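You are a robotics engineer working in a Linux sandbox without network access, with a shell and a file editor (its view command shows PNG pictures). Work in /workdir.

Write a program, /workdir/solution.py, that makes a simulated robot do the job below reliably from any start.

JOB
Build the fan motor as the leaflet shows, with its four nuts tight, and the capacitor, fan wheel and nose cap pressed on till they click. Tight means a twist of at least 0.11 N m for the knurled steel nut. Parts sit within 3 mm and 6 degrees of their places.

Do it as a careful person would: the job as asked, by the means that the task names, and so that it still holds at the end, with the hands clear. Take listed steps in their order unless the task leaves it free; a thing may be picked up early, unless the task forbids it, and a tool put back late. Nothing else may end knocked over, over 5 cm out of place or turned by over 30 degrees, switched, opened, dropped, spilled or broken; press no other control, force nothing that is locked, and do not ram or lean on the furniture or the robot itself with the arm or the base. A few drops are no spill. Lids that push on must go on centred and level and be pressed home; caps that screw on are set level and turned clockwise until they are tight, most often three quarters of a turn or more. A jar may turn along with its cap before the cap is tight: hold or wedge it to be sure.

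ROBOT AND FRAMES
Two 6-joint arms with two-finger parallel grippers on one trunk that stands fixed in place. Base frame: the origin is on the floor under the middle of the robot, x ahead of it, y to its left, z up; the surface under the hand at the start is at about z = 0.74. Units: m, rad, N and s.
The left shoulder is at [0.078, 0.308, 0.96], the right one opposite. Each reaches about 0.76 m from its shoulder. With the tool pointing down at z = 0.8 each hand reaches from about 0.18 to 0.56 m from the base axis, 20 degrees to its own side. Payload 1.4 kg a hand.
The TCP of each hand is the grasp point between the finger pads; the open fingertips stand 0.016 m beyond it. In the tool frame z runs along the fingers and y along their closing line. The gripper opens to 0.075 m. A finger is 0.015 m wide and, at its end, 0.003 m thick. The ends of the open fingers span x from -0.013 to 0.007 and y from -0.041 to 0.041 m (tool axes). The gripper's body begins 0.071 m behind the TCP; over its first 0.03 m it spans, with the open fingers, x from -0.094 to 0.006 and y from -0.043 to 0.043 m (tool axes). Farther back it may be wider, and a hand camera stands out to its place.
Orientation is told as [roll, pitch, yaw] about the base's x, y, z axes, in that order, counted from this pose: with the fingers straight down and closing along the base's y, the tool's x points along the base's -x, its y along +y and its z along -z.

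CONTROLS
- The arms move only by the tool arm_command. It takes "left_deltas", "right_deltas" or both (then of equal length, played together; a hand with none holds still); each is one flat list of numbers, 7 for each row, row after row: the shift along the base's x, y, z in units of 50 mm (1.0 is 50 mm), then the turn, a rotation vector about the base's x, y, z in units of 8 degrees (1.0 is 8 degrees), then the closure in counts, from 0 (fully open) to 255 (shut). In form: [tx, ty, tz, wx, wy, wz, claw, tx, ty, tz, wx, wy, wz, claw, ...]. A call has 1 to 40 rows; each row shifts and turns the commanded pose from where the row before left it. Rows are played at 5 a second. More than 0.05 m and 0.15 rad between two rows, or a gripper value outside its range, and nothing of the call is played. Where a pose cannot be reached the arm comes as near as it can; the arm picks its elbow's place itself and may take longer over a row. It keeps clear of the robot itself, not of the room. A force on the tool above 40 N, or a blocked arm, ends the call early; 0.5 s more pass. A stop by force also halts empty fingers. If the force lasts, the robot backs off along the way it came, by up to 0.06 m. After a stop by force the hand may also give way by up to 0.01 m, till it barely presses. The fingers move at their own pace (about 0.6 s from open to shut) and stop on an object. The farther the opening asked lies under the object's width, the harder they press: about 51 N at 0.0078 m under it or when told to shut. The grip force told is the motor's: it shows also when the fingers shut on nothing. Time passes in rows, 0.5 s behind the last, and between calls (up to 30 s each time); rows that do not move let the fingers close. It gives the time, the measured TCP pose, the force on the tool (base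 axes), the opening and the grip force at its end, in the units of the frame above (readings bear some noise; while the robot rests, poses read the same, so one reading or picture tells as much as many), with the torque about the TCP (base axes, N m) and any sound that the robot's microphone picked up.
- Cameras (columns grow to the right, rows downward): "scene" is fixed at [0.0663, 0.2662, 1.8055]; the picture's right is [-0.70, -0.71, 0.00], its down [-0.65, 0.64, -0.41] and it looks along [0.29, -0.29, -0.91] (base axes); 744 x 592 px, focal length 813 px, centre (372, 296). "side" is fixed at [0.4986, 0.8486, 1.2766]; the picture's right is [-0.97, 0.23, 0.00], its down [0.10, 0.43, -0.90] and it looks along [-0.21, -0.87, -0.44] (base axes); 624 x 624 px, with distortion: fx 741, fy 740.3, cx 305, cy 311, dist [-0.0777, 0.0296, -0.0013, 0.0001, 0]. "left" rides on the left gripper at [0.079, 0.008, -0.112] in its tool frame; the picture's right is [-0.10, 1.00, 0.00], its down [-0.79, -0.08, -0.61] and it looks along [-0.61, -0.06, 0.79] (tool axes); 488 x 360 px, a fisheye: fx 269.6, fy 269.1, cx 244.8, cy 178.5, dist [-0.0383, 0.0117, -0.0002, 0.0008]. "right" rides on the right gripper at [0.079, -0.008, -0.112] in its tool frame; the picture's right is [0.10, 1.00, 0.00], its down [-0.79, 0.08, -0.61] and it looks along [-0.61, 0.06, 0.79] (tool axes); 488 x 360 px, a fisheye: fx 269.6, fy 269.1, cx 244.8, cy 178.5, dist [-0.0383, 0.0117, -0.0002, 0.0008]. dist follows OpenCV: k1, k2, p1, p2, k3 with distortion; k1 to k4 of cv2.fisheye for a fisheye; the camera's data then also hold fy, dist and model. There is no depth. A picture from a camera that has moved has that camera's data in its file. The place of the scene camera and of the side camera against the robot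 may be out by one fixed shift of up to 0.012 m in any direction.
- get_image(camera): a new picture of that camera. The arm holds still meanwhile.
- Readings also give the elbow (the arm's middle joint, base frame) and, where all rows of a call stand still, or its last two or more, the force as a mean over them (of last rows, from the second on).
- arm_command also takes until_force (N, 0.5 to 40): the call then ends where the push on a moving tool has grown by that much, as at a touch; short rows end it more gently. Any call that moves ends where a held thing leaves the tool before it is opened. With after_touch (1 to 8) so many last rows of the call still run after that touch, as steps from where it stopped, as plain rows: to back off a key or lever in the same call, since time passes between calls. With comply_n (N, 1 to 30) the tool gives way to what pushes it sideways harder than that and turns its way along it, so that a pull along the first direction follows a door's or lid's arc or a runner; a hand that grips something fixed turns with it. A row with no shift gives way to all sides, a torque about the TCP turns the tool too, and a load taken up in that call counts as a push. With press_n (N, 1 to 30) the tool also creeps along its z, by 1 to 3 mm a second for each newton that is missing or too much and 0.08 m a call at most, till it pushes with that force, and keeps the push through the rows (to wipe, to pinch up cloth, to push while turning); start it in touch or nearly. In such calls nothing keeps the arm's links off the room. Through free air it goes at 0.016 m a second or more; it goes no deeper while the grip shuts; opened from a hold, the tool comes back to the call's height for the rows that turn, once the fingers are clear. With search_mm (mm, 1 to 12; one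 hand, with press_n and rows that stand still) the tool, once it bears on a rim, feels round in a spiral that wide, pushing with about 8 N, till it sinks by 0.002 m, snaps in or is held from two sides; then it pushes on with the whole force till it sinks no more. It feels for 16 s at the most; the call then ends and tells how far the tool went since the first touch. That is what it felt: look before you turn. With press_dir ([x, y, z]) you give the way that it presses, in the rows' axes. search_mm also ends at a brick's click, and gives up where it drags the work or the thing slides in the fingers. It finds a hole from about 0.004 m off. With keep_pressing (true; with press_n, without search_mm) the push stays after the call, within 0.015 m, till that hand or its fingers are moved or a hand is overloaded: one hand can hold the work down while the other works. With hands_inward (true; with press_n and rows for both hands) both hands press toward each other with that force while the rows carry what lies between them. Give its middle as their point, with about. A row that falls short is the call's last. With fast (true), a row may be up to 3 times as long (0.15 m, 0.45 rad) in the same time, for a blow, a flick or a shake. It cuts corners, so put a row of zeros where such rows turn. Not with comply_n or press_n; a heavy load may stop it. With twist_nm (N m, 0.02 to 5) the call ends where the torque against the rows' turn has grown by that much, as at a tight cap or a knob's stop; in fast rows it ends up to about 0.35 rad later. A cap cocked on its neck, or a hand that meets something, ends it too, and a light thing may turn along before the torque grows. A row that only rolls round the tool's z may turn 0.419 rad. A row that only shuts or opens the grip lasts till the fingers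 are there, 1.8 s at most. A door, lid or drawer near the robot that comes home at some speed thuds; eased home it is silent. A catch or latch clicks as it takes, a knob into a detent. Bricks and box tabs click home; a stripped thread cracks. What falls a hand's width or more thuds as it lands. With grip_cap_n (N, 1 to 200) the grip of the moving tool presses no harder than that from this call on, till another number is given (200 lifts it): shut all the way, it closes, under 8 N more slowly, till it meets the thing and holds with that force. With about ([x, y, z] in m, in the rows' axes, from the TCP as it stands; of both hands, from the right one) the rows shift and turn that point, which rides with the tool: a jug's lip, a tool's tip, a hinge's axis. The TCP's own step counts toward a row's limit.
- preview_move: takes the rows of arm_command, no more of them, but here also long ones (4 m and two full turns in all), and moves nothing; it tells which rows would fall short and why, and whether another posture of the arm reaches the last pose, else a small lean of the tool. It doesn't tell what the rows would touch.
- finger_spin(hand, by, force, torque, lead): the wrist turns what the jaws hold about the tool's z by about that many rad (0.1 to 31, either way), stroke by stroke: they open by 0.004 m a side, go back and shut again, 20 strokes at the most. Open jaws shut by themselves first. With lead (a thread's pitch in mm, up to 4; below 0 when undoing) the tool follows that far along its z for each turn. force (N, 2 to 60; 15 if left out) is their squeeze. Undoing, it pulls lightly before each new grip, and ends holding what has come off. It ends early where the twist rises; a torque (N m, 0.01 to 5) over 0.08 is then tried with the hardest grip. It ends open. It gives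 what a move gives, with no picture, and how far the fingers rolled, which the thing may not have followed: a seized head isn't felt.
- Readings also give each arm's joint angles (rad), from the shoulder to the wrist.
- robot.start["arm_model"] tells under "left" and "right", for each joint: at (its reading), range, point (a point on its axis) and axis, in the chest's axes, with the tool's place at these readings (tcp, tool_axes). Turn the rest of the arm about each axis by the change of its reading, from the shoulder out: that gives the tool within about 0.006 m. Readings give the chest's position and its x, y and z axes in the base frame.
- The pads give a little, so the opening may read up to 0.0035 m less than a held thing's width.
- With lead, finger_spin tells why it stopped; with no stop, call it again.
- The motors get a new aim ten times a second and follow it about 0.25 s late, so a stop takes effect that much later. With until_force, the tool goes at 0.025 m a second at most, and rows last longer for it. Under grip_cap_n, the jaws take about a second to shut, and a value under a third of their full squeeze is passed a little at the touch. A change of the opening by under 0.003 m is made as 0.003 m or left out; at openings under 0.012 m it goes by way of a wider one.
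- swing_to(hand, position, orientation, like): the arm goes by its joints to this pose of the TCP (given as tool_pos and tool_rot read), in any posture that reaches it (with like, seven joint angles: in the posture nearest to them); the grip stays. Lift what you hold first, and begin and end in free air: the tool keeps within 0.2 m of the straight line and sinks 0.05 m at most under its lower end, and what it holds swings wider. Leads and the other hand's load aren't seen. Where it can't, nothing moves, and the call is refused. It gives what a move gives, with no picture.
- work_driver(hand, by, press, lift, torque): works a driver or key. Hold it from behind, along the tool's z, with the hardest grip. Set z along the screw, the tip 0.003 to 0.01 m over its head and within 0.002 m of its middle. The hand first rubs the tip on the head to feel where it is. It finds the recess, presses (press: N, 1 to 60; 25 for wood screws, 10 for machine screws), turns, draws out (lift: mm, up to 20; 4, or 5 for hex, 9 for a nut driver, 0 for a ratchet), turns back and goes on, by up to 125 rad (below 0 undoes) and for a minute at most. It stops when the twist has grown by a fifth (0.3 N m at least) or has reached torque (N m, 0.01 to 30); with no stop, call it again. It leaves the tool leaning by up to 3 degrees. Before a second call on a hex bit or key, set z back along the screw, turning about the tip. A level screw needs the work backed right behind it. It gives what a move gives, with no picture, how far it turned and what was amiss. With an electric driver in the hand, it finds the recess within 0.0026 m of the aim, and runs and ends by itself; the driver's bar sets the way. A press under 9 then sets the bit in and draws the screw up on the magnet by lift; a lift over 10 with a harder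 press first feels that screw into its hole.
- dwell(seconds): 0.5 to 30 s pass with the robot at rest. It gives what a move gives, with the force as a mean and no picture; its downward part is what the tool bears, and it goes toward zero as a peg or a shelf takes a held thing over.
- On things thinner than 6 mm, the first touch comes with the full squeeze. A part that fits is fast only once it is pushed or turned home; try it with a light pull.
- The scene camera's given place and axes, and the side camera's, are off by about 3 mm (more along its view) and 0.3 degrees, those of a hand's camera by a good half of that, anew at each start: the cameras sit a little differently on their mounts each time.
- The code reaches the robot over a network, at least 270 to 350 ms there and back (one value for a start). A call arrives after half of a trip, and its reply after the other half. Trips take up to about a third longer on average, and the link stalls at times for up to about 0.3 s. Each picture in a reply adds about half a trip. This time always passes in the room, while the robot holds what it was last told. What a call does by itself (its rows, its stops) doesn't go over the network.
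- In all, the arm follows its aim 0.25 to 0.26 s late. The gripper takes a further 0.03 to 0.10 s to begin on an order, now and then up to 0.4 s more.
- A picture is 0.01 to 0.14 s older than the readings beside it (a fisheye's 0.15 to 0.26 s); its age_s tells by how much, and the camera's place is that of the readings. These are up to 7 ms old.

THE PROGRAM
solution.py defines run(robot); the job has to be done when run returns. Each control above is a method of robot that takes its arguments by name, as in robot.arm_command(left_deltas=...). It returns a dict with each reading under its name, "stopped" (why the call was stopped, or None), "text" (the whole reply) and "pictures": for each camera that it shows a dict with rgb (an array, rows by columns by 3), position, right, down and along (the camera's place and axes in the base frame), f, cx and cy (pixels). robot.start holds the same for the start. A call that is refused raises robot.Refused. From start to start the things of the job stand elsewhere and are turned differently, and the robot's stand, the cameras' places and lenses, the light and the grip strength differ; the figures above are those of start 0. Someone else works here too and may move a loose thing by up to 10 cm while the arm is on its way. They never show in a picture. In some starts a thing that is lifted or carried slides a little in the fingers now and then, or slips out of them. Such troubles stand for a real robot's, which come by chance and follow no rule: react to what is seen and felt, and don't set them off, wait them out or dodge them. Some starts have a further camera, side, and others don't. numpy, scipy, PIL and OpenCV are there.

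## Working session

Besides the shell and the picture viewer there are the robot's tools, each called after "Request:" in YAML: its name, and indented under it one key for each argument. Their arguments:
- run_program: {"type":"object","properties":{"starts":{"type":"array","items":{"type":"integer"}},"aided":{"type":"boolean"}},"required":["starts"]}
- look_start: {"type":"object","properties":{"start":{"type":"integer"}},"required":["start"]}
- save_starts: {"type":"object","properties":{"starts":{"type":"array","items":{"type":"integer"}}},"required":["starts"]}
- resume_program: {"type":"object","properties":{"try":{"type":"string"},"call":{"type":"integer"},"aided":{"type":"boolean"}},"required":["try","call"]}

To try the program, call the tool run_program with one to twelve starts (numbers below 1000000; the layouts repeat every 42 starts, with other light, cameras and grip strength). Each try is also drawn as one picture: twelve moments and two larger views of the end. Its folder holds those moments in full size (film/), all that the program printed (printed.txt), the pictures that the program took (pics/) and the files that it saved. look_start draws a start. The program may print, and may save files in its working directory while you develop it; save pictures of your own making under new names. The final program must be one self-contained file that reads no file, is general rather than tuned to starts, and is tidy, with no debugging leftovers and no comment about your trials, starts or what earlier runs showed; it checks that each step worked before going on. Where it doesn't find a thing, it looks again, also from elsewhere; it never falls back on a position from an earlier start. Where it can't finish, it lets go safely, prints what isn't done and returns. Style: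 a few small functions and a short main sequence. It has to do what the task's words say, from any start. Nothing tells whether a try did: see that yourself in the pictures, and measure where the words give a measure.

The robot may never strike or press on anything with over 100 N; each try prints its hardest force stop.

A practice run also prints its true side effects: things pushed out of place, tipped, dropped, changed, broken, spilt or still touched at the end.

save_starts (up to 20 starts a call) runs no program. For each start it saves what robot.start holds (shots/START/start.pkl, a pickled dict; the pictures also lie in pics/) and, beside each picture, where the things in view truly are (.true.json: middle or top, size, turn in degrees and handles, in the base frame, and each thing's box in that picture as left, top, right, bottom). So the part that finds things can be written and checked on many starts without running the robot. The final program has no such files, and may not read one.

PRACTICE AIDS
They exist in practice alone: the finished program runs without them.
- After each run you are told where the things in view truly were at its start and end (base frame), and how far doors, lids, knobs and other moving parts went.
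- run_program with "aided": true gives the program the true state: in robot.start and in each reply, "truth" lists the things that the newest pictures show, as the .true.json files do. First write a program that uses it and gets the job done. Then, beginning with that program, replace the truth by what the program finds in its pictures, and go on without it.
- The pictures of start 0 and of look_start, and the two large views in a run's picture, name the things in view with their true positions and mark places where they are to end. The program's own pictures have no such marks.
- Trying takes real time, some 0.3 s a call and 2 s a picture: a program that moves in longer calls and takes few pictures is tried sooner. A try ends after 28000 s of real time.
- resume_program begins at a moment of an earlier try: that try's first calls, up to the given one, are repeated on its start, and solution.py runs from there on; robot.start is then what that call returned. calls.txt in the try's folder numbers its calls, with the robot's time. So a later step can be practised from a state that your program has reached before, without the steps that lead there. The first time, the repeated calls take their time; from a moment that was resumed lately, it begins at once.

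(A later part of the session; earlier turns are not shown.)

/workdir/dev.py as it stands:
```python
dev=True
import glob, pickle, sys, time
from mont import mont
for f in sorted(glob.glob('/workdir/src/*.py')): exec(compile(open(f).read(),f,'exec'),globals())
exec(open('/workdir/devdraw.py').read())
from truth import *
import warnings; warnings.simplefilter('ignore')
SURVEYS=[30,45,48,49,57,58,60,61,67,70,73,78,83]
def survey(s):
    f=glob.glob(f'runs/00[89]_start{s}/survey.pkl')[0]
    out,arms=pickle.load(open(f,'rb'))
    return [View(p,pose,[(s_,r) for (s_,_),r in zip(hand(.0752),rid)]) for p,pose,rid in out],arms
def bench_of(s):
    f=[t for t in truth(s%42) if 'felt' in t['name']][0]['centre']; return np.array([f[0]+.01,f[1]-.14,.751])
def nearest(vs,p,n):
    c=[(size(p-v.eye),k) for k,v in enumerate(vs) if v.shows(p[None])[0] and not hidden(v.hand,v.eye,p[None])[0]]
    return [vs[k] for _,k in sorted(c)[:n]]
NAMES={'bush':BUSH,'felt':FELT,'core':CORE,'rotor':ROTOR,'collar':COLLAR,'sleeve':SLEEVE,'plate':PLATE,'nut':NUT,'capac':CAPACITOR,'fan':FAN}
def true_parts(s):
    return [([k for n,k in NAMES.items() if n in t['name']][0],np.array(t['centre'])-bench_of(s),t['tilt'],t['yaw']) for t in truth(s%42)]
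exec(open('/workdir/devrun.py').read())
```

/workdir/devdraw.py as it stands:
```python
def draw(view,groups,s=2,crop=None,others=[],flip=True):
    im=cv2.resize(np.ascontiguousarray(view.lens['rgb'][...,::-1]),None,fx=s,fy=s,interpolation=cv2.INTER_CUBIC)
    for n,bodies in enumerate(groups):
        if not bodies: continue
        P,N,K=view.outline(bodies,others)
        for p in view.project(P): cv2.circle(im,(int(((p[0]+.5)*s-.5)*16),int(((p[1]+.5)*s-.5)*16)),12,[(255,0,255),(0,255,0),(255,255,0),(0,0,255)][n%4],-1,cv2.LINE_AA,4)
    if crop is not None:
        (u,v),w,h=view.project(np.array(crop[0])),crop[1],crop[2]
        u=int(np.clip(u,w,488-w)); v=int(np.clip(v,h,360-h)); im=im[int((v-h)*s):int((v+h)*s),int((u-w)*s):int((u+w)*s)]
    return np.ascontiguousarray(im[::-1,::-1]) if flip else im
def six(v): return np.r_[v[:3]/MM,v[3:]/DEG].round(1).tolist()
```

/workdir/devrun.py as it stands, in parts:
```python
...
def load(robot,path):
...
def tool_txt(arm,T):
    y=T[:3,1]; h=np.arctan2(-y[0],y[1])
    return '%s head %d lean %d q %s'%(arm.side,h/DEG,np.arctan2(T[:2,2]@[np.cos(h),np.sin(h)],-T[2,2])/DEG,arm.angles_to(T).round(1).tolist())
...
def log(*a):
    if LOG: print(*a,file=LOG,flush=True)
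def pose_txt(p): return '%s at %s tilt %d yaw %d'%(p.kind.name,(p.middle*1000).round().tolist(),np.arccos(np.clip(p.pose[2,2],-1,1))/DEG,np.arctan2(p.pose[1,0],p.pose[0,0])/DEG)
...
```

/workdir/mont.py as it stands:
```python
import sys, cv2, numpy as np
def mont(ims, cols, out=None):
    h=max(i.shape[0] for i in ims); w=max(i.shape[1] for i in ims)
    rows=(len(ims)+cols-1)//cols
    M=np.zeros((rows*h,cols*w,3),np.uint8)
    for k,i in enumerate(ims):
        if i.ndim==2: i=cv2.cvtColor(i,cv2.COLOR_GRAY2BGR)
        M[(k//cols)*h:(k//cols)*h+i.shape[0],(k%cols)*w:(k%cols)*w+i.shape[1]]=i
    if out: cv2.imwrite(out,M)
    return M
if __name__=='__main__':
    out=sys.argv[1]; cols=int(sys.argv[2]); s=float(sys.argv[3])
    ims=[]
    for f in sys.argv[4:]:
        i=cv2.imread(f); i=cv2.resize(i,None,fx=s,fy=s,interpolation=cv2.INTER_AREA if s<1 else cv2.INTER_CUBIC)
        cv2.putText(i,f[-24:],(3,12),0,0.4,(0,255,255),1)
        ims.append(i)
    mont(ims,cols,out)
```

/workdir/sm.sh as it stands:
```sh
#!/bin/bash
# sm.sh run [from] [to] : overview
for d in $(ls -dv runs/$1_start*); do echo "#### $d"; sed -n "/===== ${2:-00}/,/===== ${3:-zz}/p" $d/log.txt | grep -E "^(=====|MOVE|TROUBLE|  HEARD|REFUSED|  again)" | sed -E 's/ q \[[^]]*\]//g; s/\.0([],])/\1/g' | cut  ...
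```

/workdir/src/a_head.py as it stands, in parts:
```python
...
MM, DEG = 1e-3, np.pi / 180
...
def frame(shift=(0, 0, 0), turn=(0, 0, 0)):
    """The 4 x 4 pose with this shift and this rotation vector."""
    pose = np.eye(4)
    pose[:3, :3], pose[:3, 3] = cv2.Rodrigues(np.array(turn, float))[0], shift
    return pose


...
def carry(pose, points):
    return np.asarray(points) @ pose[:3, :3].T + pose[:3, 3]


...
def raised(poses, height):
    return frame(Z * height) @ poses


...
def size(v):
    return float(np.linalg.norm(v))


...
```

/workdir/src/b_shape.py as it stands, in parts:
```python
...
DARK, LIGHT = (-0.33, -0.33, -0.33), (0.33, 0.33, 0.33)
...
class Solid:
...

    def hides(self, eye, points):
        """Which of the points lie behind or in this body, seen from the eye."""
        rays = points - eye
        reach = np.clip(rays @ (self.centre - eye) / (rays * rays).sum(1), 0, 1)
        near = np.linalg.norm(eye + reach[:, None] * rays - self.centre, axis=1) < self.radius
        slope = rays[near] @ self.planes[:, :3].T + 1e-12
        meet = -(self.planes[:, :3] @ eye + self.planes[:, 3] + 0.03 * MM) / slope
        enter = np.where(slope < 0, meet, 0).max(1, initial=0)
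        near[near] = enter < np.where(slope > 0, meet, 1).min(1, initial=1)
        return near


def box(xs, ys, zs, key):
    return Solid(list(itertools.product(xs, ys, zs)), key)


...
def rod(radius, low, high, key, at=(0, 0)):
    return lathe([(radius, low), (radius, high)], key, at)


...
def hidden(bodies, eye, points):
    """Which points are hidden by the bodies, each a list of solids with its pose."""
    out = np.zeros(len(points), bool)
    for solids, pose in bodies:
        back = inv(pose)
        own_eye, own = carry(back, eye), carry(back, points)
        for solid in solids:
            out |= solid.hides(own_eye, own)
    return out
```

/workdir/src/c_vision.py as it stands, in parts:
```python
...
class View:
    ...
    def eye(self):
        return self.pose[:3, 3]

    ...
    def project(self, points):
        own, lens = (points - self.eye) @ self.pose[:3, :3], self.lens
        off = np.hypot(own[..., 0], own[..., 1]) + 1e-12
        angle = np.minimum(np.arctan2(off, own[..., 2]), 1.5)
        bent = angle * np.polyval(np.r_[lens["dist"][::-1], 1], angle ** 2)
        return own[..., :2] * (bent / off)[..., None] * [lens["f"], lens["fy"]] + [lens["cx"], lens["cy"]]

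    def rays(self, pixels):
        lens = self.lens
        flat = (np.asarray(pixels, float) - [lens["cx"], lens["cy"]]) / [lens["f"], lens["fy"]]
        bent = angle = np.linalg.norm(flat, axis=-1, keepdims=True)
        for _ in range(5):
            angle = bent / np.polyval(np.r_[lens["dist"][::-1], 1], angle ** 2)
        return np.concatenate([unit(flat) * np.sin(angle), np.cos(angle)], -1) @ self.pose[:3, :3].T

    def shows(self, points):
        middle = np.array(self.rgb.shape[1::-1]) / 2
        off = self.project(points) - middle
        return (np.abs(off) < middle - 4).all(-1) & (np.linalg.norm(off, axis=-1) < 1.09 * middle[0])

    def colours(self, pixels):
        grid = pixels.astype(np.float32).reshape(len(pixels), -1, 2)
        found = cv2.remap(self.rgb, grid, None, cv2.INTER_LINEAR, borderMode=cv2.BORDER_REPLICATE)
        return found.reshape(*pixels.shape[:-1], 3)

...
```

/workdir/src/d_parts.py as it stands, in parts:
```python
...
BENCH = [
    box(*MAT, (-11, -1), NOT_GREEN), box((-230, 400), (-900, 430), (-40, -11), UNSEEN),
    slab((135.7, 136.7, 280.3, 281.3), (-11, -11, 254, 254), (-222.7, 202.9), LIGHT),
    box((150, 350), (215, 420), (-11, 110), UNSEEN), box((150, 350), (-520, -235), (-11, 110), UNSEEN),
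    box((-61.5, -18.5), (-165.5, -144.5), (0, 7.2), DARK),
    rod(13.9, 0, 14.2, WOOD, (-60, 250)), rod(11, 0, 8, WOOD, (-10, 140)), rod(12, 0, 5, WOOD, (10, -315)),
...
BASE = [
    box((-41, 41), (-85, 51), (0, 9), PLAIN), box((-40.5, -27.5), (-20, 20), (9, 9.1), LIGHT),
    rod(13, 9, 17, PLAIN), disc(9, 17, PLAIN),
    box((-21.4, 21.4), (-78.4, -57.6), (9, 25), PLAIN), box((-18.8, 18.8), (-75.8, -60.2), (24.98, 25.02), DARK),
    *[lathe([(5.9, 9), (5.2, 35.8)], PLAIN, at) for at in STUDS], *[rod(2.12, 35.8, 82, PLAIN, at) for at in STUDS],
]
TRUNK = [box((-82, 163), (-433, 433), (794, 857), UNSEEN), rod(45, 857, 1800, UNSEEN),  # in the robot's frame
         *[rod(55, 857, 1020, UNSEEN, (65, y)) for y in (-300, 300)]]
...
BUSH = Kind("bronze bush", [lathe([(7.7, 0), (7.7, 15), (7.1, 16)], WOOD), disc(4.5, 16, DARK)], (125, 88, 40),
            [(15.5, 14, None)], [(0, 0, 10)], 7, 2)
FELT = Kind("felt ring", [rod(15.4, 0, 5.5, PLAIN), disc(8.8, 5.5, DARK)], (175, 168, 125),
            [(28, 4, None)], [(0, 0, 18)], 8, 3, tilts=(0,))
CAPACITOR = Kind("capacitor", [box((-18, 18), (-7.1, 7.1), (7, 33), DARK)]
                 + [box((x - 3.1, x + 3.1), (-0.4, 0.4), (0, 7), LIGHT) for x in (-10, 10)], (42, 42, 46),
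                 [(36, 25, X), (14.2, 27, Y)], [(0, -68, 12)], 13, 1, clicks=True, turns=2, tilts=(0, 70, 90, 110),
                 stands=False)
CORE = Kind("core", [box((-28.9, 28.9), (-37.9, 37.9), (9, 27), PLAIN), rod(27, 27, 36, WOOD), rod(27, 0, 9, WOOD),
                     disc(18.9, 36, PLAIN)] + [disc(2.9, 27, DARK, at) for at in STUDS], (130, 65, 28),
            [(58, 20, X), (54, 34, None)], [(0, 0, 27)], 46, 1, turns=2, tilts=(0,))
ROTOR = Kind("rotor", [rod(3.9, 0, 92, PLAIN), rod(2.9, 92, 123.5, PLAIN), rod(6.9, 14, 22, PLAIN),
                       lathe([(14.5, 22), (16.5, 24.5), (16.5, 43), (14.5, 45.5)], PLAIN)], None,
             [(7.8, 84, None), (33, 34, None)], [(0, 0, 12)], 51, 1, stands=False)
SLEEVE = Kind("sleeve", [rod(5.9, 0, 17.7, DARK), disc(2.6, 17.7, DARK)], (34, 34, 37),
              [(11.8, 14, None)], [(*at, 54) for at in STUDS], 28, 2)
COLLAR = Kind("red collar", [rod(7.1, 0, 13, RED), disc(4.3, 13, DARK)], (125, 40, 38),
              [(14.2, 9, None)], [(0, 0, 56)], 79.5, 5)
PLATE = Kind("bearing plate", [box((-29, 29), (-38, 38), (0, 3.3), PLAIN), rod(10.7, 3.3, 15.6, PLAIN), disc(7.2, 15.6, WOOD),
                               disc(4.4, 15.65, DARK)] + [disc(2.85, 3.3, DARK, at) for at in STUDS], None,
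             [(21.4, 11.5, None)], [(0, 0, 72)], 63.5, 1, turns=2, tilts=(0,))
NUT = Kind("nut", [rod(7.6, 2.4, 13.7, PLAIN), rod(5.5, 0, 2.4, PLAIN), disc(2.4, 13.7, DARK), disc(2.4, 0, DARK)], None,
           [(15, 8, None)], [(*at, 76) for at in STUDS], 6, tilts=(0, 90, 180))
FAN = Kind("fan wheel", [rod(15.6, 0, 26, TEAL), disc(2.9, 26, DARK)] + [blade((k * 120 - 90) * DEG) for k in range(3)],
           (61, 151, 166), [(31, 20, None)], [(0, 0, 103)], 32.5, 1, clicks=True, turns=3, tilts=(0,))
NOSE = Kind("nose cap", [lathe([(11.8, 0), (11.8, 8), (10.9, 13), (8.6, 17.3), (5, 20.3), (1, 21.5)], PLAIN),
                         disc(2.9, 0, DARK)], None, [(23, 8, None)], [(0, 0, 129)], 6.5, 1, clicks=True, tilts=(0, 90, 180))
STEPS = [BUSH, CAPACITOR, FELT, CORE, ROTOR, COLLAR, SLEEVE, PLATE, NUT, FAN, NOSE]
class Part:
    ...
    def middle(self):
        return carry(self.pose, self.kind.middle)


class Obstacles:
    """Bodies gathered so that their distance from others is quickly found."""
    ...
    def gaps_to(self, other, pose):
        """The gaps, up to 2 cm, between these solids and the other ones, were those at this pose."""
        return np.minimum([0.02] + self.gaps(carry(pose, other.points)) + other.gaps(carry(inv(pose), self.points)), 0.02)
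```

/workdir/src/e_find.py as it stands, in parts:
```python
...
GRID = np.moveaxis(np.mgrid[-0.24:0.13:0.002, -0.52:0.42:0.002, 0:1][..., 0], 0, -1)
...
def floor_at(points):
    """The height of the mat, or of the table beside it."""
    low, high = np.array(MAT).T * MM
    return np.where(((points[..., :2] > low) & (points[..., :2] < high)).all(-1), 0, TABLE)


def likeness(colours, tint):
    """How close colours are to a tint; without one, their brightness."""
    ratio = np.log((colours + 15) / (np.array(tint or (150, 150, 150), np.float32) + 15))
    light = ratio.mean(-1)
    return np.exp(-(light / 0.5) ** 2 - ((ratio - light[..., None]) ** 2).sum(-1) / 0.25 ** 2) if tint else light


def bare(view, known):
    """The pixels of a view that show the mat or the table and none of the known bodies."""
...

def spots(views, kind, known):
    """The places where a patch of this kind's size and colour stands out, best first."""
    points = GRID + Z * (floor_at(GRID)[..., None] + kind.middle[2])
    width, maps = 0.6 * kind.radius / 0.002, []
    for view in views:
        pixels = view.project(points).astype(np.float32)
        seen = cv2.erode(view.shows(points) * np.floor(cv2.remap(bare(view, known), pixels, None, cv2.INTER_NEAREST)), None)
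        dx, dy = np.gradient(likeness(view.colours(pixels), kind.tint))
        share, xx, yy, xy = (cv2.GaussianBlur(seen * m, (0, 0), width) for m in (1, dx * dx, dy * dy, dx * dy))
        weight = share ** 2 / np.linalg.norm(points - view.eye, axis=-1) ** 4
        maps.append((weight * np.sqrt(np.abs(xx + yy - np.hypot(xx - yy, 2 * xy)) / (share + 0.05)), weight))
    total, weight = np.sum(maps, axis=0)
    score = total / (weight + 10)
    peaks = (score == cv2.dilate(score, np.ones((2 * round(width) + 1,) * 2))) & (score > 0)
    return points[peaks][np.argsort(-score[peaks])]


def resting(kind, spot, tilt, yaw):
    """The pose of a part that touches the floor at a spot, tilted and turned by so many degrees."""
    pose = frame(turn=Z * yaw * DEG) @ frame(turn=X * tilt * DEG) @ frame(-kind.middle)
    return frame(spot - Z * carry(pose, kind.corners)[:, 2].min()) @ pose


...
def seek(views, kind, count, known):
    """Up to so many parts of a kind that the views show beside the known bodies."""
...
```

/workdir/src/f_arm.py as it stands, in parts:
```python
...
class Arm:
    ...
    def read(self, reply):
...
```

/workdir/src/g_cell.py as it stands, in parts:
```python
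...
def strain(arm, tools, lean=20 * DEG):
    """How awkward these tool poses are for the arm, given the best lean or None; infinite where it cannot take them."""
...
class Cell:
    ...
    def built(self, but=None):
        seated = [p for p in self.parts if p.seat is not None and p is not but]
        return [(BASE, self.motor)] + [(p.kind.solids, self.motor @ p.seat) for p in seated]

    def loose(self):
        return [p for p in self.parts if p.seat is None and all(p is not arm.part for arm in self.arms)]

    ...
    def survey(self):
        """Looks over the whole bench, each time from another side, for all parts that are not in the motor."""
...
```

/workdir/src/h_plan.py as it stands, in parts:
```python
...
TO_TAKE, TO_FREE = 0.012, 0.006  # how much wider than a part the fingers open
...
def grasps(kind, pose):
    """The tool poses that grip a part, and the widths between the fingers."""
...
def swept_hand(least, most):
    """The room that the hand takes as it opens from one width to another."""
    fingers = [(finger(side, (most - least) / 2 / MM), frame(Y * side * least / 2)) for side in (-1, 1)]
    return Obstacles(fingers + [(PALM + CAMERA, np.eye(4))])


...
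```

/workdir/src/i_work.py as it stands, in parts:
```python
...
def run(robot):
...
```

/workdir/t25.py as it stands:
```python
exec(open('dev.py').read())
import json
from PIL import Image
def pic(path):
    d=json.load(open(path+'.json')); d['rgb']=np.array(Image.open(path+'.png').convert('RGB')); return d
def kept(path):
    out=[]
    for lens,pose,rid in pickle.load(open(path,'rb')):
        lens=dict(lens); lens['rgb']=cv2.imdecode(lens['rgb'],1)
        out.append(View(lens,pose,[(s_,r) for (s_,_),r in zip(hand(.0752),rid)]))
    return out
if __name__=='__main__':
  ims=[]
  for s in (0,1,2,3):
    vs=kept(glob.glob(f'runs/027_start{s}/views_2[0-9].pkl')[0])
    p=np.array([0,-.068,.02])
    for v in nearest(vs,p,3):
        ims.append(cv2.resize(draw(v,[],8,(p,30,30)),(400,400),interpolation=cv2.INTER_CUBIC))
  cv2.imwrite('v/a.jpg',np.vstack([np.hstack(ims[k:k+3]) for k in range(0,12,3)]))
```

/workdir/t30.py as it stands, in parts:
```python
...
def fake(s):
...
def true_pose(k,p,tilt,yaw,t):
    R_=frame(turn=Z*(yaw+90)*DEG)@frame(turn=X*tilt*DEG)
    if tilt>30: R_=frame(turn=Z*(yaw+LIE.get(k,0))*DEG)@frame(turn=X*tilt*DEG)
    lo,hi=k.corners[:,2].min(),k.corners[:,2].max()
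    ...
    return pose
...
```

```bash
cd /workdir && cat > t32.py <<'E'
exec(open('t30.py').read().split("if __name__")[0])
def names(cell,part):
    out=[('bench%d'%k,[s],np.eye(4)) for k,s in enumerate(BENCH)]+[('motor',*b) for b in cell.built()]+[(p.kind.name,*p.body) for p in cell.loose() if p is not part]+[('trunk',TRUNK,cell.arms[0].footing)]
    return [(n,Obstacles([(s,p)])) for n,s,p in out]
def why(cell,kind):
    part=[p for p in cell.loose() if p.kind is kind][0]; print(pose_txt(part), 'x-axis z %.2f'%part.pose[2,0], 'low %.1f'%(carry(part.pose,kind.corners)[:,2].min()*1000))
    picks,widths=grasps(kind,part.pose); N=names(cell,part); itself=Obstacles([part.body])
    for T,w in list(zip(picks,widths))[::2]:
        c=[round(float(strain(a,T)+strain(a,raised(T,.03))),1) for a in cell.arms]
        if min(c)==np.inf: continue
        H=swept_hand(w-MM,w+TO_TAKE); g=sorted((min(o.gaps_to(H,raised(T,h)).min() for h in (0,.012,.025,.04,.06)),n) for n,o in N)[:3]
        print(tool_txt(cell.arms[int(np.argmin(c))],T).split(' q')[0],c,['%s %.1f'%(n,x*1000) for x,n in g if x<.005],'self %.1f'%(itself.gaps_to(swept_hand(w+TO_TAKE,w+TO_TAKE),T).min()*1000))
if __name__=='__main__':
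  for s,n in ((1,55),(2,54),(9,53)): why(load(R,f'runs/031_start{s}/ck_trouble{n}.pkl'),CAPACITOR)
  for s in (49,58): why(fake(s),CAPACITOR)
E
python3 t32.py
```

```text
capacitor at [-6.0, -169.0, 7.0] tilt 80 yaw -100 x-axis z -0.03 low -2.3
right head -10 lean -30 [inf, 3.4] ['sleeve -2.1', 'bearing plate -0.6', 'bench5 2.2'] self 5.9
right head -10 lean -20 [inf, 0.0] ['sleeve -2.1', 'bench5 1.2', 'bench0 3.0'] self 5.9
right head -10 lean -10 [inf, 0.5] ['sleeve -2.2', 'bench5 2.3', 'bench0 3.0'] self 5.9
right head -10 lean 0 [inf, 1.7] ['sleeve -2.3', 'bench0 3.0', 'bench5 3.1'] self 6.0
right head -10 lean 10 [inf, 0.5] ['sleeve -2.4', 'bench0 3.0', 'bench5 3.8'] self 5.9
right head -10 lean 20 [inf, 0.0] ['sleeve -2.5', 'bench0 3.0', 'bench5 4.4'] self 5.9
right head -10 lean 30 [inf, 0.5] ['sleeve -2.3', 'bench0 3.0', 'bench5 3.7'] self 5.9
right head -10 lean 40 [inf, 2.1] ['sleeve -2.2', 'bench0 3.0', 'bench5 3.9'] self 5.9
right head -10 lean 50 [inf, 5.3] ['sleeve -2.4', 'nut 0.7', 'bench0 3.0'] self 5.9
capacitor at [-189.0, 9.0, 7.0] tilt 90 yaw 99 x-axis z 0.03 low -0.7
right head 9 lean -35 [inf, 5.9] ['sleeve -2.2', 'sleeve -1.1', 'bench0 1.8'] self 5.9
right head 9 lean -25 [3.1, 0.5] ['sleeve -2.2', 'bench0 1.8'] self 5.9
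right head 9 lean -15 [0.9, 0.5] ['sleeve -2.2', 'bench0 1.8'] self 5.9
right head 9 lean -5 [1.9, 1.5] ['sleeve -2.1', 'bench0 1.8'] self 5.9
right head 9 lean 5 [2.0, 1.5] ['sleeve -2.1', 'bench0 1.8'] self 5.9
right head 9 lean 15 [1.2, 0.7] ['sleeve -2.2', 'bench0 1.8'] self 5.9
right head 9 lean 25 [1.4, 0.8] ['trunk -6.3', 'sleeve -2.2', 'bench0 1.8'] self 5.9
right head 9 lean 35 [2.7, 1.9] ['trunk -23.5', 'sleeve -2.4', 'bench0 1.8'] self 5.9
right head 9 lean 45 [5.0, 4.2] ['trunk -29.1', 'sleeve -2.4', 'bench0 1.8'] self 5.8
right head 9 lean 55 [8.4, 7.4] ['trunk -31.3', 'sleeve -2.4', 'bench0 1.8'] self 5.8
left head -170 lean -30 [3.0, inf] ['sleeve -2.2', 'bench0 1.8', 'trunk 3.6'] self 5.9
left head -170 lean -20 [2.9, inf] ['sleeve -2.2', 'bench0 1.8'] self 5.9
left head -170 lean -10 [4.6, inf] ['sleeve -2.1', 'bench0 1.8'] self 5.9
left head -170 lean 0 [7.8, inf] ['sleeve -2.1', 'bench0 1.8'] self 6.0
capacitor at [-38.0, -152.0, 2.0] tilt 99 yaw 2 x-axis z 0.04 low -8.0
right head -87 lean -35 [inf, 2.3] ['fan wheel -3.2', 'bench5 -3.2', 'bench0 1.0'] self 5.7
right head -87 lean -25 [inf, 1.2] ['bench5 -3.5', 'bench0 1.0', 'fan wheel 3.2'] self 5.7
right head -87 lean -15 [inf, 1.1] ['bench5 -3.4', 'bench0 1.0'] self 5.7
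right head -87 lean -5 [inf, 2.1] ['bench5 -3.3', 'bench0 1.0'] self 5.7
right head -87 lean 5 [inf, 2.2] ['bench5 -3.3', 'bench0 1.0'] self 5.7
right head -87 lean 15 [inf, 1.4] ['bench5 -3.2', 'bench0 1.0'] self 5.6
right head -87 lean 25 [inf, 2.3] ['bench5 -3.5', 'motor -1.3', 'bench0 1.0'] self 5.6
right head -87 lean 35 [inf, 6.1] ['bench5 -3.1', 'motor -1.6', 'bench0 1.0'] self 5.6
right head 92 lean -30 [inf, 1.3] ['motor -7.8', 'bench5 -3.4', 'bench0 1.0'] self 5.7
right head 92 lean -20 [inf, 0.8] ['bench5 -3.4', 'motor 0.7', 'bench0 1.0'] self 5.7
right head 92 lean -10 [inf, 1.2] ['bench5 -3.4', 'bench0 1.0'] self 5.7
right head 92 lean 0 [inf, 2.3] ['bench5 -3.4', 'bench0 1.0'] self 5.7
right head 92 lean 10 [inf, 1.3] ['bench5 -3.1', 'bench0 1.0'] self 5.7
right head 92 lean 20 [inf, 1.0] ['bench5 -2.9', 'bench0 1.0'] self 5.6
right head 92 lean 30 [inf, 1.7] ['bench5 -3.1', 'bench0 1.0'] self 5.6
right head 92 lean 40 [inf, 3.6] ['bench5 -3.4', 'bench0 1.0', 'fan wheel 2.0'] self 5.6
right head 92 lean 50 [inf, 6.5] ['fan wheel -6.3', 'bench5 -3.4', 'bench0 1.0'] self 5.6
capacitor at [-194.0, 5.0, 7.0] tilt 90 yaw -106 x-axis z -0.05 low -1.3
right head 163 lean -35 [5.3, 3.7] ['trunk -31.5', 'bench0 3.1'] self 5.9
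right head 163 lean -25 [4.9, 2.5] ['trunk -31.5', 'bench0 2.8'] self 5.9
right head 163 lean -15 [6.2, 2.3] ['trunk -31.5', 'bench0 3.1'] self 5.9
right head 163 lean -5 [9.3, 3.1] ['trunk -31.0', 'bench0 2.3'] self 5.9
right head 163 lean 5 [inf, 3.0] ['trunk -31.1', 'bench0 1.7'] self 5.9
right head 163 lean 15 [inf, 3.4] ['trunk -30.9', 'bench0 2.9'] self 5.8
right head -16 lean -30 [inf, 1.1] ['trunk -3.2', 'sleeve -0.8', 'bench0 3.1'] self 5.9
right head -16 lean -20 [1.4, 0.7] ['trunk -2.7', 'bench0 3.1'] self 5.9
right head -16 lean -10 [1.6, 1.2] ['trunk -1.9', 'bench0 3.1'] self 5.9
right head -16 lean 0 [2.7, 2.5] ['trunk -8.0', 'bench0 3.1'] self 5.9
right head -16 lean 10 [1.8, 1.7] ['trunk -20.5', 'bench0 3.4'] self 5.9
left head -16 lean 20 [1.6, 1.6] ['trunk -29.3', 'bench0 3.3'] self 5.8
left head -16 lean 30 [2.3, 2.7] ['trunk -31.5', 'bench0 3.0'] self 5.8
left head -16 lean 40 [4.2, 4.8] ['trunk -31.5', 'bench0 2.7'] self 5.8
left head -16 lean 50 [7.0, 10.1] ['trunk -31.5', 'bench0 3.1'] self 5.8
capacitor at [-208.0, 134.0, 11.0] tilt 71 yaw 92 x-axis z 0.07 low -1.4
left head 2 lean -35 [1.8, 2.3] ['trunk -4.0', 'sleeve 1.4'] self 5.8
left head 2 lean -25 [0.9, 1.3] ['trunk -3.7'] self 5.8
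left head 2 lean -15 [0.9, 1.3] ['trunk -3.1'] self 5.8
left head 2 lean -5 [1.8, 2.2] ['trunk -2.2'] self 5.9
left head 2 lean 5 [2.0, 2.3] ['trunk -9.2'] self 5.9
left head 2 lean 15 [1.5, 1.7] ['trunk -18.8'] self 5.8
left head 2 lean 25 [1.9, 2.1] ['trunk -27.0'] self 5.7
left head 2 lean 35 [3.4, 3.5] ['trunk -31.5'] self 5.7
left head 2 lean 45 [6.0, 6.0] ['trunk -31.5'] self 5.6
right head 2 lean 55 [9.7, 9.5] ['trunk -31.5'] self 5.7
left head -177 lean -30 [3.2, 3.4] ['trunk -31.4'] self 5.8
left head -177 lean -20 [2.5, 2.7] ['trunk -31.5'] self 5.8
left head -177 lean -10 [2.8, 3.0] ['trunk -31.4'] self 5.9
left head -177 lean 0 [3.9, 4.2] ['trunk -31.5'] self 5.9
right head -177 lean 10 [5.8, 5.1] ['trunk -31.4'] self 5.8
right head -177 lean 20 [inf, 8.3] ['trunk -25.0', 'bench0 5.0'] self 5.7
```

```bash
cd /workdir && cat > t33.py <<'E'
exec(open('t30.py').read().split("if __name__")[0])
def judge(s,parts):
    T=true_parts(s); out=[]
    for kind in STEPS:
        P=[p for p in parts if p.kind is kind]; txt='-'*(len(kind.seats)-len(P))
        for part in P:
            c=carry(part.pose,Z*kind.height/2); d,tilt=min([(size(c-p),tl) for k,p,tl,_ in T if k is kind] or [(0,0)])
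            e=np.arccos(np.clip(part.pose[2,2],-1,1))/DEG
            txt+=' %d'%(getattr(part,'q',0)*100)+('(%.0fmm,%d/%d)'%(d*1000,e,tilt) if d>.0025 or abs(e-tilt)>8 else '')
        out.append(kind.name.split()[-1][:4]+':'+txt)
    return ' '.join(out)
if __name__=='__main__':
  import re
  for s in (0,1,2,3,4,5,8,9,10,11,12,13):
    f=sorted(glob.glob(f'runs/031_start{s}/ck_survey*.pkl'),key=lambda x:int(re.findall(r'survey(\d+)',x)[0]))[0]
    P=load(R,f).parts
    for p,l in zip(P,[l for l in open(f'runs/031_start{s}/log.txt') if l.startswith('  found')]): p.q=float(l.split()[-1])
    print(s,judge(s,P))
E
python3 t33.py
```

```text
0 bush: 65 capa: 60 ring: 67 core: 65 roto: 53 coll: 62 slee: 69 59 59 54 plat: 56 nut: 62 57 56 53 whee: 56(6mm,4/5) cap: 46
1 bush: 62 capa: 64(1mm,80/90) ring: 65 core: 62 roto: 57 coll: 68 slee: 65 63 51 40(364mm,89/0) plat: 56 nut: 66 62 55 54 whee: 48(9mm,3/4) cap: 44(0mm,179/0)
2 bush: 67 capa: 67 ring: 66 core: 65 roto: 56 coll: 64 slee: 69 67 63 30(66mm,89/0) plat: 53 nut: 62 61 59 56 whee: 56(10mm,3/4) cap: 53
3 bush: 62 capa: 70 ring: 65 core: 65 roto: 56 coll: 70 slee: 64 64 56 56 plat: 54 nut: 59 56 52 51 whee: 65(8mm,0/0) cap: 54
4 bush: 63 capa: 41 ring: 66 core: 65 roto: 55 coll: 63 slee: 62 60 57 57 plat: 48 nut: 53 51 42 39 whee: 69(7mm,1/2) cap: 42
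5 bush: 61 capa: 60 ring: 64 core: 59 roto: 54 coll: 52 slee: 54 54 52 50 plat: 52 nut: 56 55 52 52 whee: 68(9mm,0/0) cap: 53(0mm,90/0)
8 bush: 64 capa: 68 ring: 65 core: 67 roto: 57 coll: 68 slee: 68 63 62 60 plat: 53 nut: 63 62 56 54 whee: 59(8mm,4/4) cap: 45
9 bush: 66 capa: 32(32mm,99/90) ring: 66 core: 59 roto: 56 coll: 61 slee: 66 63 59 52 plat: 55 nut: 57 55 54 48 whee: 64(9mm,0/0) cap: 49
10 bush: 61 capa: 45 ring: 62 core: 61 roto: 54 coll: 65 slee: 63 57 56 51 plat: 46 nut: 56 56 49 42 whee: 53(7mm,0/0) cap: 41
11 bush: 64 capa: 62 ring: 63 core: 56 roto: 55 coll: 66 slee: 54 53 52 38 plat: 50 nut: 59 57 52 46 whee: 53(9mm,5/5) cap: 42
12 bush: 40(1mm,89/0) capa: 52 ring: 64 core: 65 roto: 62 coll: 69 slee: 70 69 69 56 plat: 52 nut: 60 54 48 38(4mm,90/0) whee: 44(13mm,0/0) cap: 45
13 bush: 57 capa: 61 ring: 63 core: 60 roto: 57 coll: 68 slee: 56 55 53 52 plat: 50 nut: 64 61 56 46 whee: 63(9mm,0/0) cap: 40
```

```bash
cd /workdir && cat > t34.py <<'E'
exec(open('t33.py').read().split("if __name__")[0]); exec(open('t25.py').read().split("if __name__")[0].split('\n',1)[1])
import re
def first(pat): return sorted(glob.glob(pat),key=lambda x:int(re.findall(r'(\d+)\.pkl',x)[0]))[0]
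CASES=[('031',s) for s in (0,1,2,3,4,5,8,9,10,11,12,13)]+[('old',s) for s in SURVEYS]
def case(run,s):
    if run=='old': vs,arms=survey(s); foot=arms[0][0]
    else: vs=kept(first(f'runs/{run}_start{s}/views_*.pkl')); foot=load(R,first(f'runs/{run}_start{s}/ck_survey*.pkl')).arms[0].footing
    return vs,[(BENCH,np.eye(4)),(BASE,np.eye(4)),(TRUNK,foot)]
if __name__=='__main__':
    import cProfile,pstats
    vs,known=case('031',2)
    def f():
        for kind in PLATE, FELT, FAN, CORE, BUSH, COLLAR, SLEEVE, CAPACITOR, ROTOR, NUT, NOSE:
            t=time.time(); known.extend(p.body for p in seek(vs,kind,len(kind.seats),known)); print(kind.name,round(time.time()-t,1),end='; ')
    cProfile.run('f()','/tmp/p'); pstats.Stats('/tmp/p').sort_stats('cumtime').print_stats(16)
E
python3 t34.py | cut -c1-150 | grep -v "^$"; grep -h "refit" runs/031_start*/log.txt | awk '{for(i=1;i<=NF;i++) if($i=="q") print $2,$(i+1)}' | sort | awk '{a[$1]=a[$1]" "substr($2,3)} END{for(k in a) print k,a[k]}' | cut -c1-330
```

```text
rotor  52 56 58
core  03 06 07 08 09 09 10 10 12 12 15 15 21 52 56 56 58 61 62 68 71
fan  28 40 48
nut  15 42 44 46 47 56 59
capacitor  25 25 31 32 32 33 36 42 45 45 48 49 49 51 54 54 55 55 55 56 59 60 65 67 67 68 68 69 70 70 70 71 73 73 73 74 74 75 75 75 77 77 78 78 78 79 80 81 82 84
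bronze  00 16 28 29 33 45 50 55 55 57 58 60 61 61 61 61 62 62 62 62 63 64 64 65 65 65 65 65 65 66 66 67 68 68 68 69 69 74 76
red  26 47 66
felt  34 43 46 47 49 49 49 51 52 53 54 54 56 56 56 58 59 59 60 61 62 63 63 65 65 66 67 67 71 73 75 76 77 77 77
bearing  55 58 60
sleeve  01 49 52 57 64 65 69 71 76 79Traceback (most recent call last):
  File "/workdir/t34.py", line 1, in <module>
    exec(open('t33.py').read().split("if __name__")[0]); exec(open('t25.py').read().split("if __name__")[0].split('\n',1)[1])
    ~~~~^^^^^^^^^^^^^^^^^^^^^^^^^^^^^^^^^^^^^^^^^^^^^^^
  File "<string>", line 1
    exec(open('t30.py').read().split("
                                     ^
SyntaxError: unterminated string literal (detected at line 1)
```

```bash
cd /workdir && python3 - <<'E'
def body(f): return open(f).read().split("\nif __name__")[0].split('\n',1)[1] if not open(f).read().startswith('#') else open(f).read().split("\nif __name__")[0].split('\n',2)[2]
open('tools.py','w').write('\n'.join(body(f) for f in ('t30.py','t25.py','t32.py','t33.py','t34.py'))+'\n')
open('dev.py','a').write("exec(open('/workdir/tools.py').read())\n")
for f in ('t30.py','t34.py','t32.py','t33.py'):
    t=open(f).read().split("\nif __name__")[1]; open(f,'w').write("exec(open('dev.py').read())\nif __name__"+t)
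E
python3 t34.py | cut -c1-150 | grep -v "^$"
```

```text
bearing plate 0.2; felt ring 0.1; fan wheel 2.8; core 2.2; bronze bush 2.0; red collar 2.0; sleeve 12.5; capacitor 10.9; rotor 7.7; nut 6.6; nose cap 
         13899688 function calls in 51.343 seconds
   Ordered by: cumulative time
   List reduced from 246 to 16 due to restriction <16>
   ncalls  tottime  percall  cumtime  percall filename:lineno(function)
        1    0.000    0.000   51.343   51.343 {built-in method builtins.exec}
        1    0.000    0.000   51.343   51.343 <string>:1(<module>)
        1    0.000    0.000   51.343   51.343 /workdir/t34.py:5(f)
       11    0.012    0.001   51.343    4.668 /workdir/src/e_find.py:77(seek)
       27    0.022    0.001   41.442    1.535 /workdir/src/e_find.py:66(match)
      290    0.099    0.000   39.200    0.135 /workdir/src/c_vision.py:114(__init__)
     5186    0.859    0.000   32.127    0.006 /workdir/src/b_shape.py:71(hidden)
     3456    1.748    0.001   31.100    0.009 /workdir/src/c_vision.py:53(outline)
   339688   16.702    0.000   28.594    0.000 /workdir/src/b_shape.py:36(hides)
        9    0.393    0.044    9.887    1.099 /workdir/src/e_find.py:30(spots)
  1461479    8.223    0.000    8.223    0.000 {method 'reduce' of 'numpy.ufunc' objects}
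      108    0.042    0.000    5.101    0.047 /workdir/src/e_find.py:20(bare)
    38181    2.959    0.000    5.072    0.000 /workdir/src/c_vision.py:28(project)
     3456    0.227    0.000    4.846    0.001 /workdir/src/c_vision.py:128(measure)
   395236    0.300    0.000    3.307    0.000 {method 'sum' of 'numpy.ndarray' objects}
```

```bash
cd /workdir && python3 - <<'E'
s=open('src/b_shape.py').read()
a=s.index('    def hides(self, eye, points):'); b=s.index('def box(')
s=s[:a]+'''    def hides(self, pose, eye, rays):
        """Which of these rays from the eye end behind or in this body."""
        normals = self.planes[:, :3] @ pose[:3, :3].T
        slope = normals @ rays.T + 1e-12
        meet = -(normals @ (eye - pose[:3, 3]) + self.planes[:, 3] + 0.03 * MM)[:, None] / slope
        return np.where(slope < 0, meet, 0).max(0, initial=0) < np.where(slope > 0, meet, 1).min(0, initial=1)


'''+s[b:]
a=s.index('    out = np.zeros(len(points), bool)')
s=s[:a]+'''    out, rays = np.zeros(len(points), bool), points - eye
    placed = [(solid, pose) for solids, pose in bodies for solid in solids]
    if not placed:
        return out
    centres = np.vstack([carry(pose, [solid.centre for solid in solids]) for solids, pose in bodies]) - eye
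    along, squares = centres @ rays.T, (rays * rays).sum(1)
    reach = np.clip(along / squares, 0, 1)
    near = reach * (2 * along - reach * squares) > ((centres ** 2).sum(1) - [s.radius ** 2 for s, _ in placed])[:, None]
    for k in np.flatnonzero(near.any(1)):
        solid, pose = placed[k]
        out[near[k]] |= solid.hides(pose, eye, rays[near[k]])
    return out


'''
open('src/b_shape.py','w').write(s)
E
python3 t34.py | cut -c1-150 | grep -v "^$" | sed -n '1,2p;9,20p'
cat > t35.py <<'E'
exec(open('dev.py').read())
for run,s in CASES[int(sys.argv[1])::2]:
    vs,known=case(run,s); T=true_parts(s); out=[]
    for kind in PLATE, FELT, FAN, CORE, ROTOR, BUSH, COLLAR, CAPACITOR, SLEEVE, NUT:
        sp=spots(vs,kind,known) if kind not in (PLATE,FELT) else None
        for k,p,tilt,yaw in T:
            if k is not kind: continue
            pose=true_pose(k,p,tilt,yaw,None)
            if sp is not None and not (kind is CAPACITOR and tilt<10):
                d=np.linalg.norm((sp[:40]-p)[:,:2],axis=1); r=int(np.argmax(d<kind.radius*.8+.003)) if d.min()<kind.radius*.8+.003 else 99
                if r>len(kind.seats) or d[r]>.3*kind.radius+.002: out.append('%s r%d %.0fmm t%d %s'%(kind.name[-6:],r,d[min(r,39)]*1000 if r<99 else 0,tilt,(p[:2]*1000).round().astype(int).tolist()))
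            if tilt>10 and kind is CAPACITOR: known.append(([rod(20,0,15,DARK)],frame(p*(1,1,0))))
            else: known.append((k.solids,pose))
    print(s,s%42,'; '.join(out),flush=True)
E
(python3 t35.py 0 > o1.txt 2>&1 &); python3 t35.py 1 > o2.txt 2>&1; sleep 12; cat o1.txt o2.txt
```

```text
bearing plate 0.1; felt ring 0.1; fan wheel 2.1; core 1.7; bronze bush 1.1; red collar 1.5; sleeve 6.0; capacitor 4.7; rotor 4.2; nut 2.7; nose cap 1.
         4222961 function calls in 25.739 seconds
       11    0.012    0.001   25.738    2.340 /workdir/src/e_find.py:77(seek)
       27    0.022    0.001   18.571    0.688 /workdir/src/e_find.py:66(match)
      290    0.101    0.000   17.788    0.061 /workdir/src/c_vision.py:114(__init__)
     3456    1.870    0.001    8.976    0.003 /workdir/src/c_vision.py:53(outline)
        9    0.465    0.052    7.154    0.795 /workdir/src/e_find.py:30(spots)
    38181    3.294    0.000    5.500    0.000 /workdir/src/c_vision.py:28(project)
     3456    0.261    0.000    5.245    0.002 /workdir/src/c_vision.py:128(measure)
     5186    1.791    0.000    4.949    0.001 /workdir/src/b_shape.py:67(hidden)
   184647    3.091    0.000    3.091    0.000 {method 'reduce' of 'numpy.ufunc' objects}
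      870    1.623    0.002    3.071    0.004 /workdir/src/c_vision.py:87(best_step)
     7044    0.434    0.000    3.020    0.000 /workdir/src/c_vision.py:43(shows)
     3441    0.788    0.000    2.885    0.001 /workdir/src/c_vision.py:70(edges_near)
0 0 rotor r5 5mm t0 [-171, 60]; acitor r4 15mm t90 [-177, 9]; sleeve r0 7mm t0 [89, 230]; sleeve r4 6mm t0 [-94, -104]
2 2 rotor r9 1mm t0 [-88, 217]; collar r0 5mm t0 [105, -14]; acitor r3 17mm t90 [-192, 9]; sleeve r0 7mm t0 [-8, 369]; sleeve r99 0mm t0 [-76, 266]; sleeve r3 5mm t0 [-91, 172]
4 4 rotor r6 3mm t0 [-154, 13]; sleeve r0 5mm t0 [-111, 295]; sleeve r3 4mm t0 [-84, 219]; sleeve r5 6mm t0 [-76, 178]
8 8 rotor r7 1mm t0 [-132, 77]; acitor r3 13mm t90 [-146, -162]; sleeve r3 4mm t0 [-68, 346]; sleeve r1 4mm t0 [-29, 201]
10 10 rotor r5 0mm t0 [-166, 188]; sleeve r0 7mm t0 [5, 312]; sleeve r2 7mm t0 [-107, 268]; sleeve r5 7mm t0 [-169, 91]; sleeve r99 0mm t0 [-120, 162]
12 12  wheel r0 30mm t0 [15, -382]; rotor r7 1mm t0 [-121, 181]; e bush r99 0mm t0 [102, 166]; sleeve r1 6mm t0 [15, 361]; sleeve r3 4mm t0 [-106, 22]
30 30 rotor r8 3mm t0 [-162, 184]; sleeve r0 6mm t0 [48, 335]; sleeve r1 4mm t0 [-110, 250]; sleeve r3 6mm t0 [-119, 55]; nut r6 7mm t180 [-221, -205]; nut r2 5mm t90 [-68, -441]
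48 6 rotor r7 1mm t0 [-56, 211]; acitor r2 14mm t113 [-202, -130]; sleeve r99 0mm t0 [107, 317]; sleeve r2 5mm t0 [-142, 27]
57 15 rotor r5 0mm t0 [-114, 42]; sleeve r1 4mm t0 [-64, 317]; sleeve r4 5mm t0 [-79, -80]; sleeve r2 4mm t0 [-114, 235]; nut r3 6mm t90 [-210, -390]
60 18 rotor r99 0mm t90 [27, 203]; collar r0 4mm t0 [87, 13]; acitor r99 0mm t127 [-201, -5]; sleeve r0 6mm t0 [24, 321]; sleeve r1 4mm t0 [-4, 253]; sleeve r2 6mm t0 [-135, 111]; nut r3 6mm t90 [-133, -424]
67 25  wheel r0 29mm t0 [10, -317]; core r0 19mm t0 [55, 280]; rotor r10 2mm t0 [-146, 176]; sleeve r0 4mm t0 [-146, 327]; nut r3 8mm t90 [-71, -424]
73 31 rotor r8 2mm t0 [-30, 196]; acitor r1 10mm t90 [-180, -120]; sleeve r1 6mm t0 [-153, 363]; sleeve r4 7mm t0 [-113, 120]; sleeve r3 5mm t0 [-115, 232]; sleeve r99 0mm t0 [62, -71]; nut r4 6mm t90 [-204, 36]; nut r2 5mm t90 [-213, -303]
83 41 rotor r5 1mm t0 [-155, -15]; sleeve r2 4mm t0 [-59, 381]; sleeve r6 3mm t0 [-53, 231]; sleeve r3 5mm t0 [-116, 133]
1 1 rotor r6 1mm t0 [-109, 35]; acitor r3 10mm t90 [-2, -170]; sleeve r6 1mm t0 [-184, 387]; sleeve r1 4mm t0 [-126, 164]
3 3  wheel r0 28mm t0 [10, -317]; rotor r7 2mm t0 [-30, 213]; acitor r0 12mm t90 [-115, -160]; sleeve r1 4mm t0 [-98, 232]; sleeve r3 4mm t0 [-151, 69]; sleeve r0 7mm t0 [-121, 3]
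5 5 rotor r7 1mm t0 [-145, 57]; acitor r4 13mm t90 [-176, -63]; sleeve r0 6mm t0 [-37, 317]; sleeve r1 6mm t0 [-26, 186]; sleeve r4 7mm t0 [-93, 240]; sleeve r2 6mm t0 [-137, 193]
9 9  wheel r0 30mm t0 [10, -318]; rotor r8 3mm t0 [-141, 73]; acitor r2 6mm t90 [-22, -121]; sleeve r4 6mm t0 [-112, 330]; sleeve r2 6mm t0 [-115, -61]; sleeve r1 5mm t0 [-47, 182]
11 11 rotor r8 1mm t0 [-109, 180]; acitor r0 10mm t90 [-186, -36]; sleeve r0 5mm t0 [-99, 385]; sleeve r3 5mm t0 [-131, 274]; sleeve r1 7mm t0 [-137, 79]; sleeve r2 5mm t0 [-29, 200]
13 13 core r0 18mm t0 [46, 241]; rotor r6 1mm t0 [-123, 71]; collar r0 4mm t0 [-98, 10]; acitor r99 0mm t90 [-80, -159]; sleeve r0 4mm t0 [-132, 372]; sleeve r5 5mm t0 [-166, 123]; sleeve r7 2mm t0 [41, 172]; sleeve r2 7mm t0 [-103, 219]
45 3 rotor r5 2mm t0 [-30, 213]; acitor r0 12mm t90 [-115, -160]; sleeve r0 6mm t0 [-98, 232]; sleeve r3 4mm t0 [-151, 69]; sleeve r1 5mm t0 [-121, 3]
49 7 rotor r8 2mm t0 [-20, 252]; e bush r0 4mm t0 [92, -12]; acitor r4 16mm t90 [-191, 4]; nut r5 6mm t180 [-222, -198]
58 16 rotor r7 1mm t0 [-133, 13]; acitor r4 17mm t116 [-206, 128]; sleeve r3 6mm t0 [60, 326]; sleeve r0 7mm t0 [-112, 148]; sleeve r2 4mm t0 [-55, -135]; nut r2 5mm t0 [-205, -363]
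61 19 core r0 19mm t0 [45, 250]; rotor r6 2mm t0 [-84, 222]; acitor r4 17mm t90 [-114, -155]; sleeve r2 6mm t0 [-110, 301]; sleeve r3 7mm t0 [57, 176]; sleeve r0 4mm t0 [-126, 271]; sleeve r1 5mm t0 [-165, 60]; nut r1 5mm t90 [-205, -257]
70 28  wheel r0 42mm t5 [42, -315]; rotor r10 14mm t0 [-24, 244]; acitor r4 15mm t64 [-211, -72]; sleeve r0 5mm t0 [-63, 345]; sleeve r4 7mm t0 [-113, 248]; sleeve r1 7mm t0 [-145, -10]; sleeve r3 4mm t0 [-92, 176]
78 36 rotor r9 1mm t0 [-139, 259]; acitor r4 18mm t119 [-204, -56]; sleeve r99 0mm t0 [95, 310]; sleeve r7 2mm t0 [-141, 64]; sleeve r99 0mm t0 [66, 182]; sleeve r2 6mm t0 [-144, -19]
```

```bash
cd /workdir && python3 - <<'E'
s=open('src/e_find.py').read()
a=s.index('def spots('); b=s.index('def resting(')
s=s[:a]+'''def standing_out(values, seen, width, tinted):
    """Where a map has a patch of this width: one of a tint, else one with edges all round."""
    def mean(of, scale=1):
        return cv2.GaussianBlur(seen * of, (0, 0), scale * width) / (cv2.GaussianBlur(seen, (0, 0), scale * width) + 0.05)

    if tinted:
        return mean(values) - 0.7 * mean(values, 2.5)
    dx, dy = np.gradient(values)
    xx, yy, xy = mean(dx * dx), mean(dy * dy), mean(dx * dy)
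    return np.sqrt(np.abs(xx + yy - np.hypot(xx - yy, 2 * xy)))


def spots(views, kind, known):
    """The places where a patch of this kind's size and colour stands out, best first."""
    points = GRID + Z * (floor_at(GRID)[..., None] + min(kind.middle[2], 0.01 if kind is CAPACITOR else 1))
    width, maps = min(0.6 * kind.radius, 0.025) / 0.002, []
    for view in views:
        pixels = view.project(points).astype(np.float32)
        seen = cv2.erode(view.shows(points) * np.floor(cv2.remap(bare(view, known), pixels, None, cv2.INTER_NEAREST)), None)
        weight = cv2.GaussianBlur(seen, (0, 0), width) ** 2 / np.linalg.norm(points - view.eye, axis=-1) ** 4
        maps.append((weight * standing_out(likeness(view.colours(pixels), kind.tint), seen, width, kind.tint), weight))
    total, weight = np.sum(maps, axis=0)
    score = total / (weight + 10)
    peaks = (score == cv2.dilate(score, np.ones((2 * round(width) + 1,) * 2))) & (score > 0)
    return points[peaks][np.argsort(-score[peaks])]


'''+s[b:]
open('src/e_find.py','w').write(s)
E
sed -i 's/FAN, CORE, ROTOR, BUSH, COLLAR, CAPACITOR, SLEEVE, NUT/FAN, CORE, BUSH, COLLAR, CAPACITOR, SLEEVE, NUT, ROTOR/' t35.py
(python3 t35.py 0 > o1.txt 2>&1 &); python3 t35.py 1 > o2.txt 2>&1; sleep 12; cat o1.txt o2.txt
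```

```text
0 0  wheel r0 38mm t5 [16, -322]
2 2  wheel r0 46mm t4 [12, -374]; collar r0 5mm t0 [105, -14]
4 4  wheel r0 35mm t2 [-36, -294]
8 8  wheel r0 55mm t4 [8, -328]
10 10  wheel r0 51mm t0 [10, -317]
12 12  wheel r0 56mm t0 [15, -382]; e bush r0 8mm t0 [102, 166]
30 30  wheel r0 52mm t0 [10, -317]; nut r10 7mm t180 [-221, -205]; nut r2 5mm t90 [-68, -441]
48 6  wheel r0 57mm t9 [-11, -423]; sleeve r3 5mm t0 [107, 317]
57 15  wheel r0 52mm t0 [10, -318]; nut r3 6mm t90 [-210, -390]
60 18  wheel r0 47mm t0 [16, -389]; nut r4 6mm t90 [-133, -424]; rotor r99 0mm t90 [27, 203]
67 25  wheel r0 55mm t0 [10, -317]; nut r3 8mm t90 [-71, -424]
73 31  wheel r0 45mm t5 [1, -360]; nut r4 6mm t90 [-204, 36]; nut r2 5mm t90 [-213, -303]
83 41  wheel r0 53mm t0 [10, -318]
1 1  wheel r0 39mm t4 [-15, -349]; sleeve r4 5mm t0 [-184, 387]
3 3  wheel r0 55mm t0 [10, -317]
5 5  wheel r0 57mm t0 [10, -318]
9 9  wheel r0 56mm t0 [10, -318]
11 11  wheel r0 43mm t5 [7, -339]
13 13  wheel r0 56mm t0 [10, -318]
45 3  wheel r0 55mm t0 [10, -317]; core r0 18mm t0 [52, 274]
49 7  wheel r0 52mm t0 [10, -318]; nut r7 6mm t180 [-222, -198]
58 16  wheel r0 52mm t0 [10, -318]; nut r2 5mm t0 [-205, -363]
61 19  wheel r0 54mm t8 [-12, -409]; nut r1 5mm t90 [-205, -257]
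70 28  wheel r0 46mm t5 [42, -315]; rotor r0 14mm t0 [-24, 244]
78 36  wheel r0 49mm t0 [42, -401]
```

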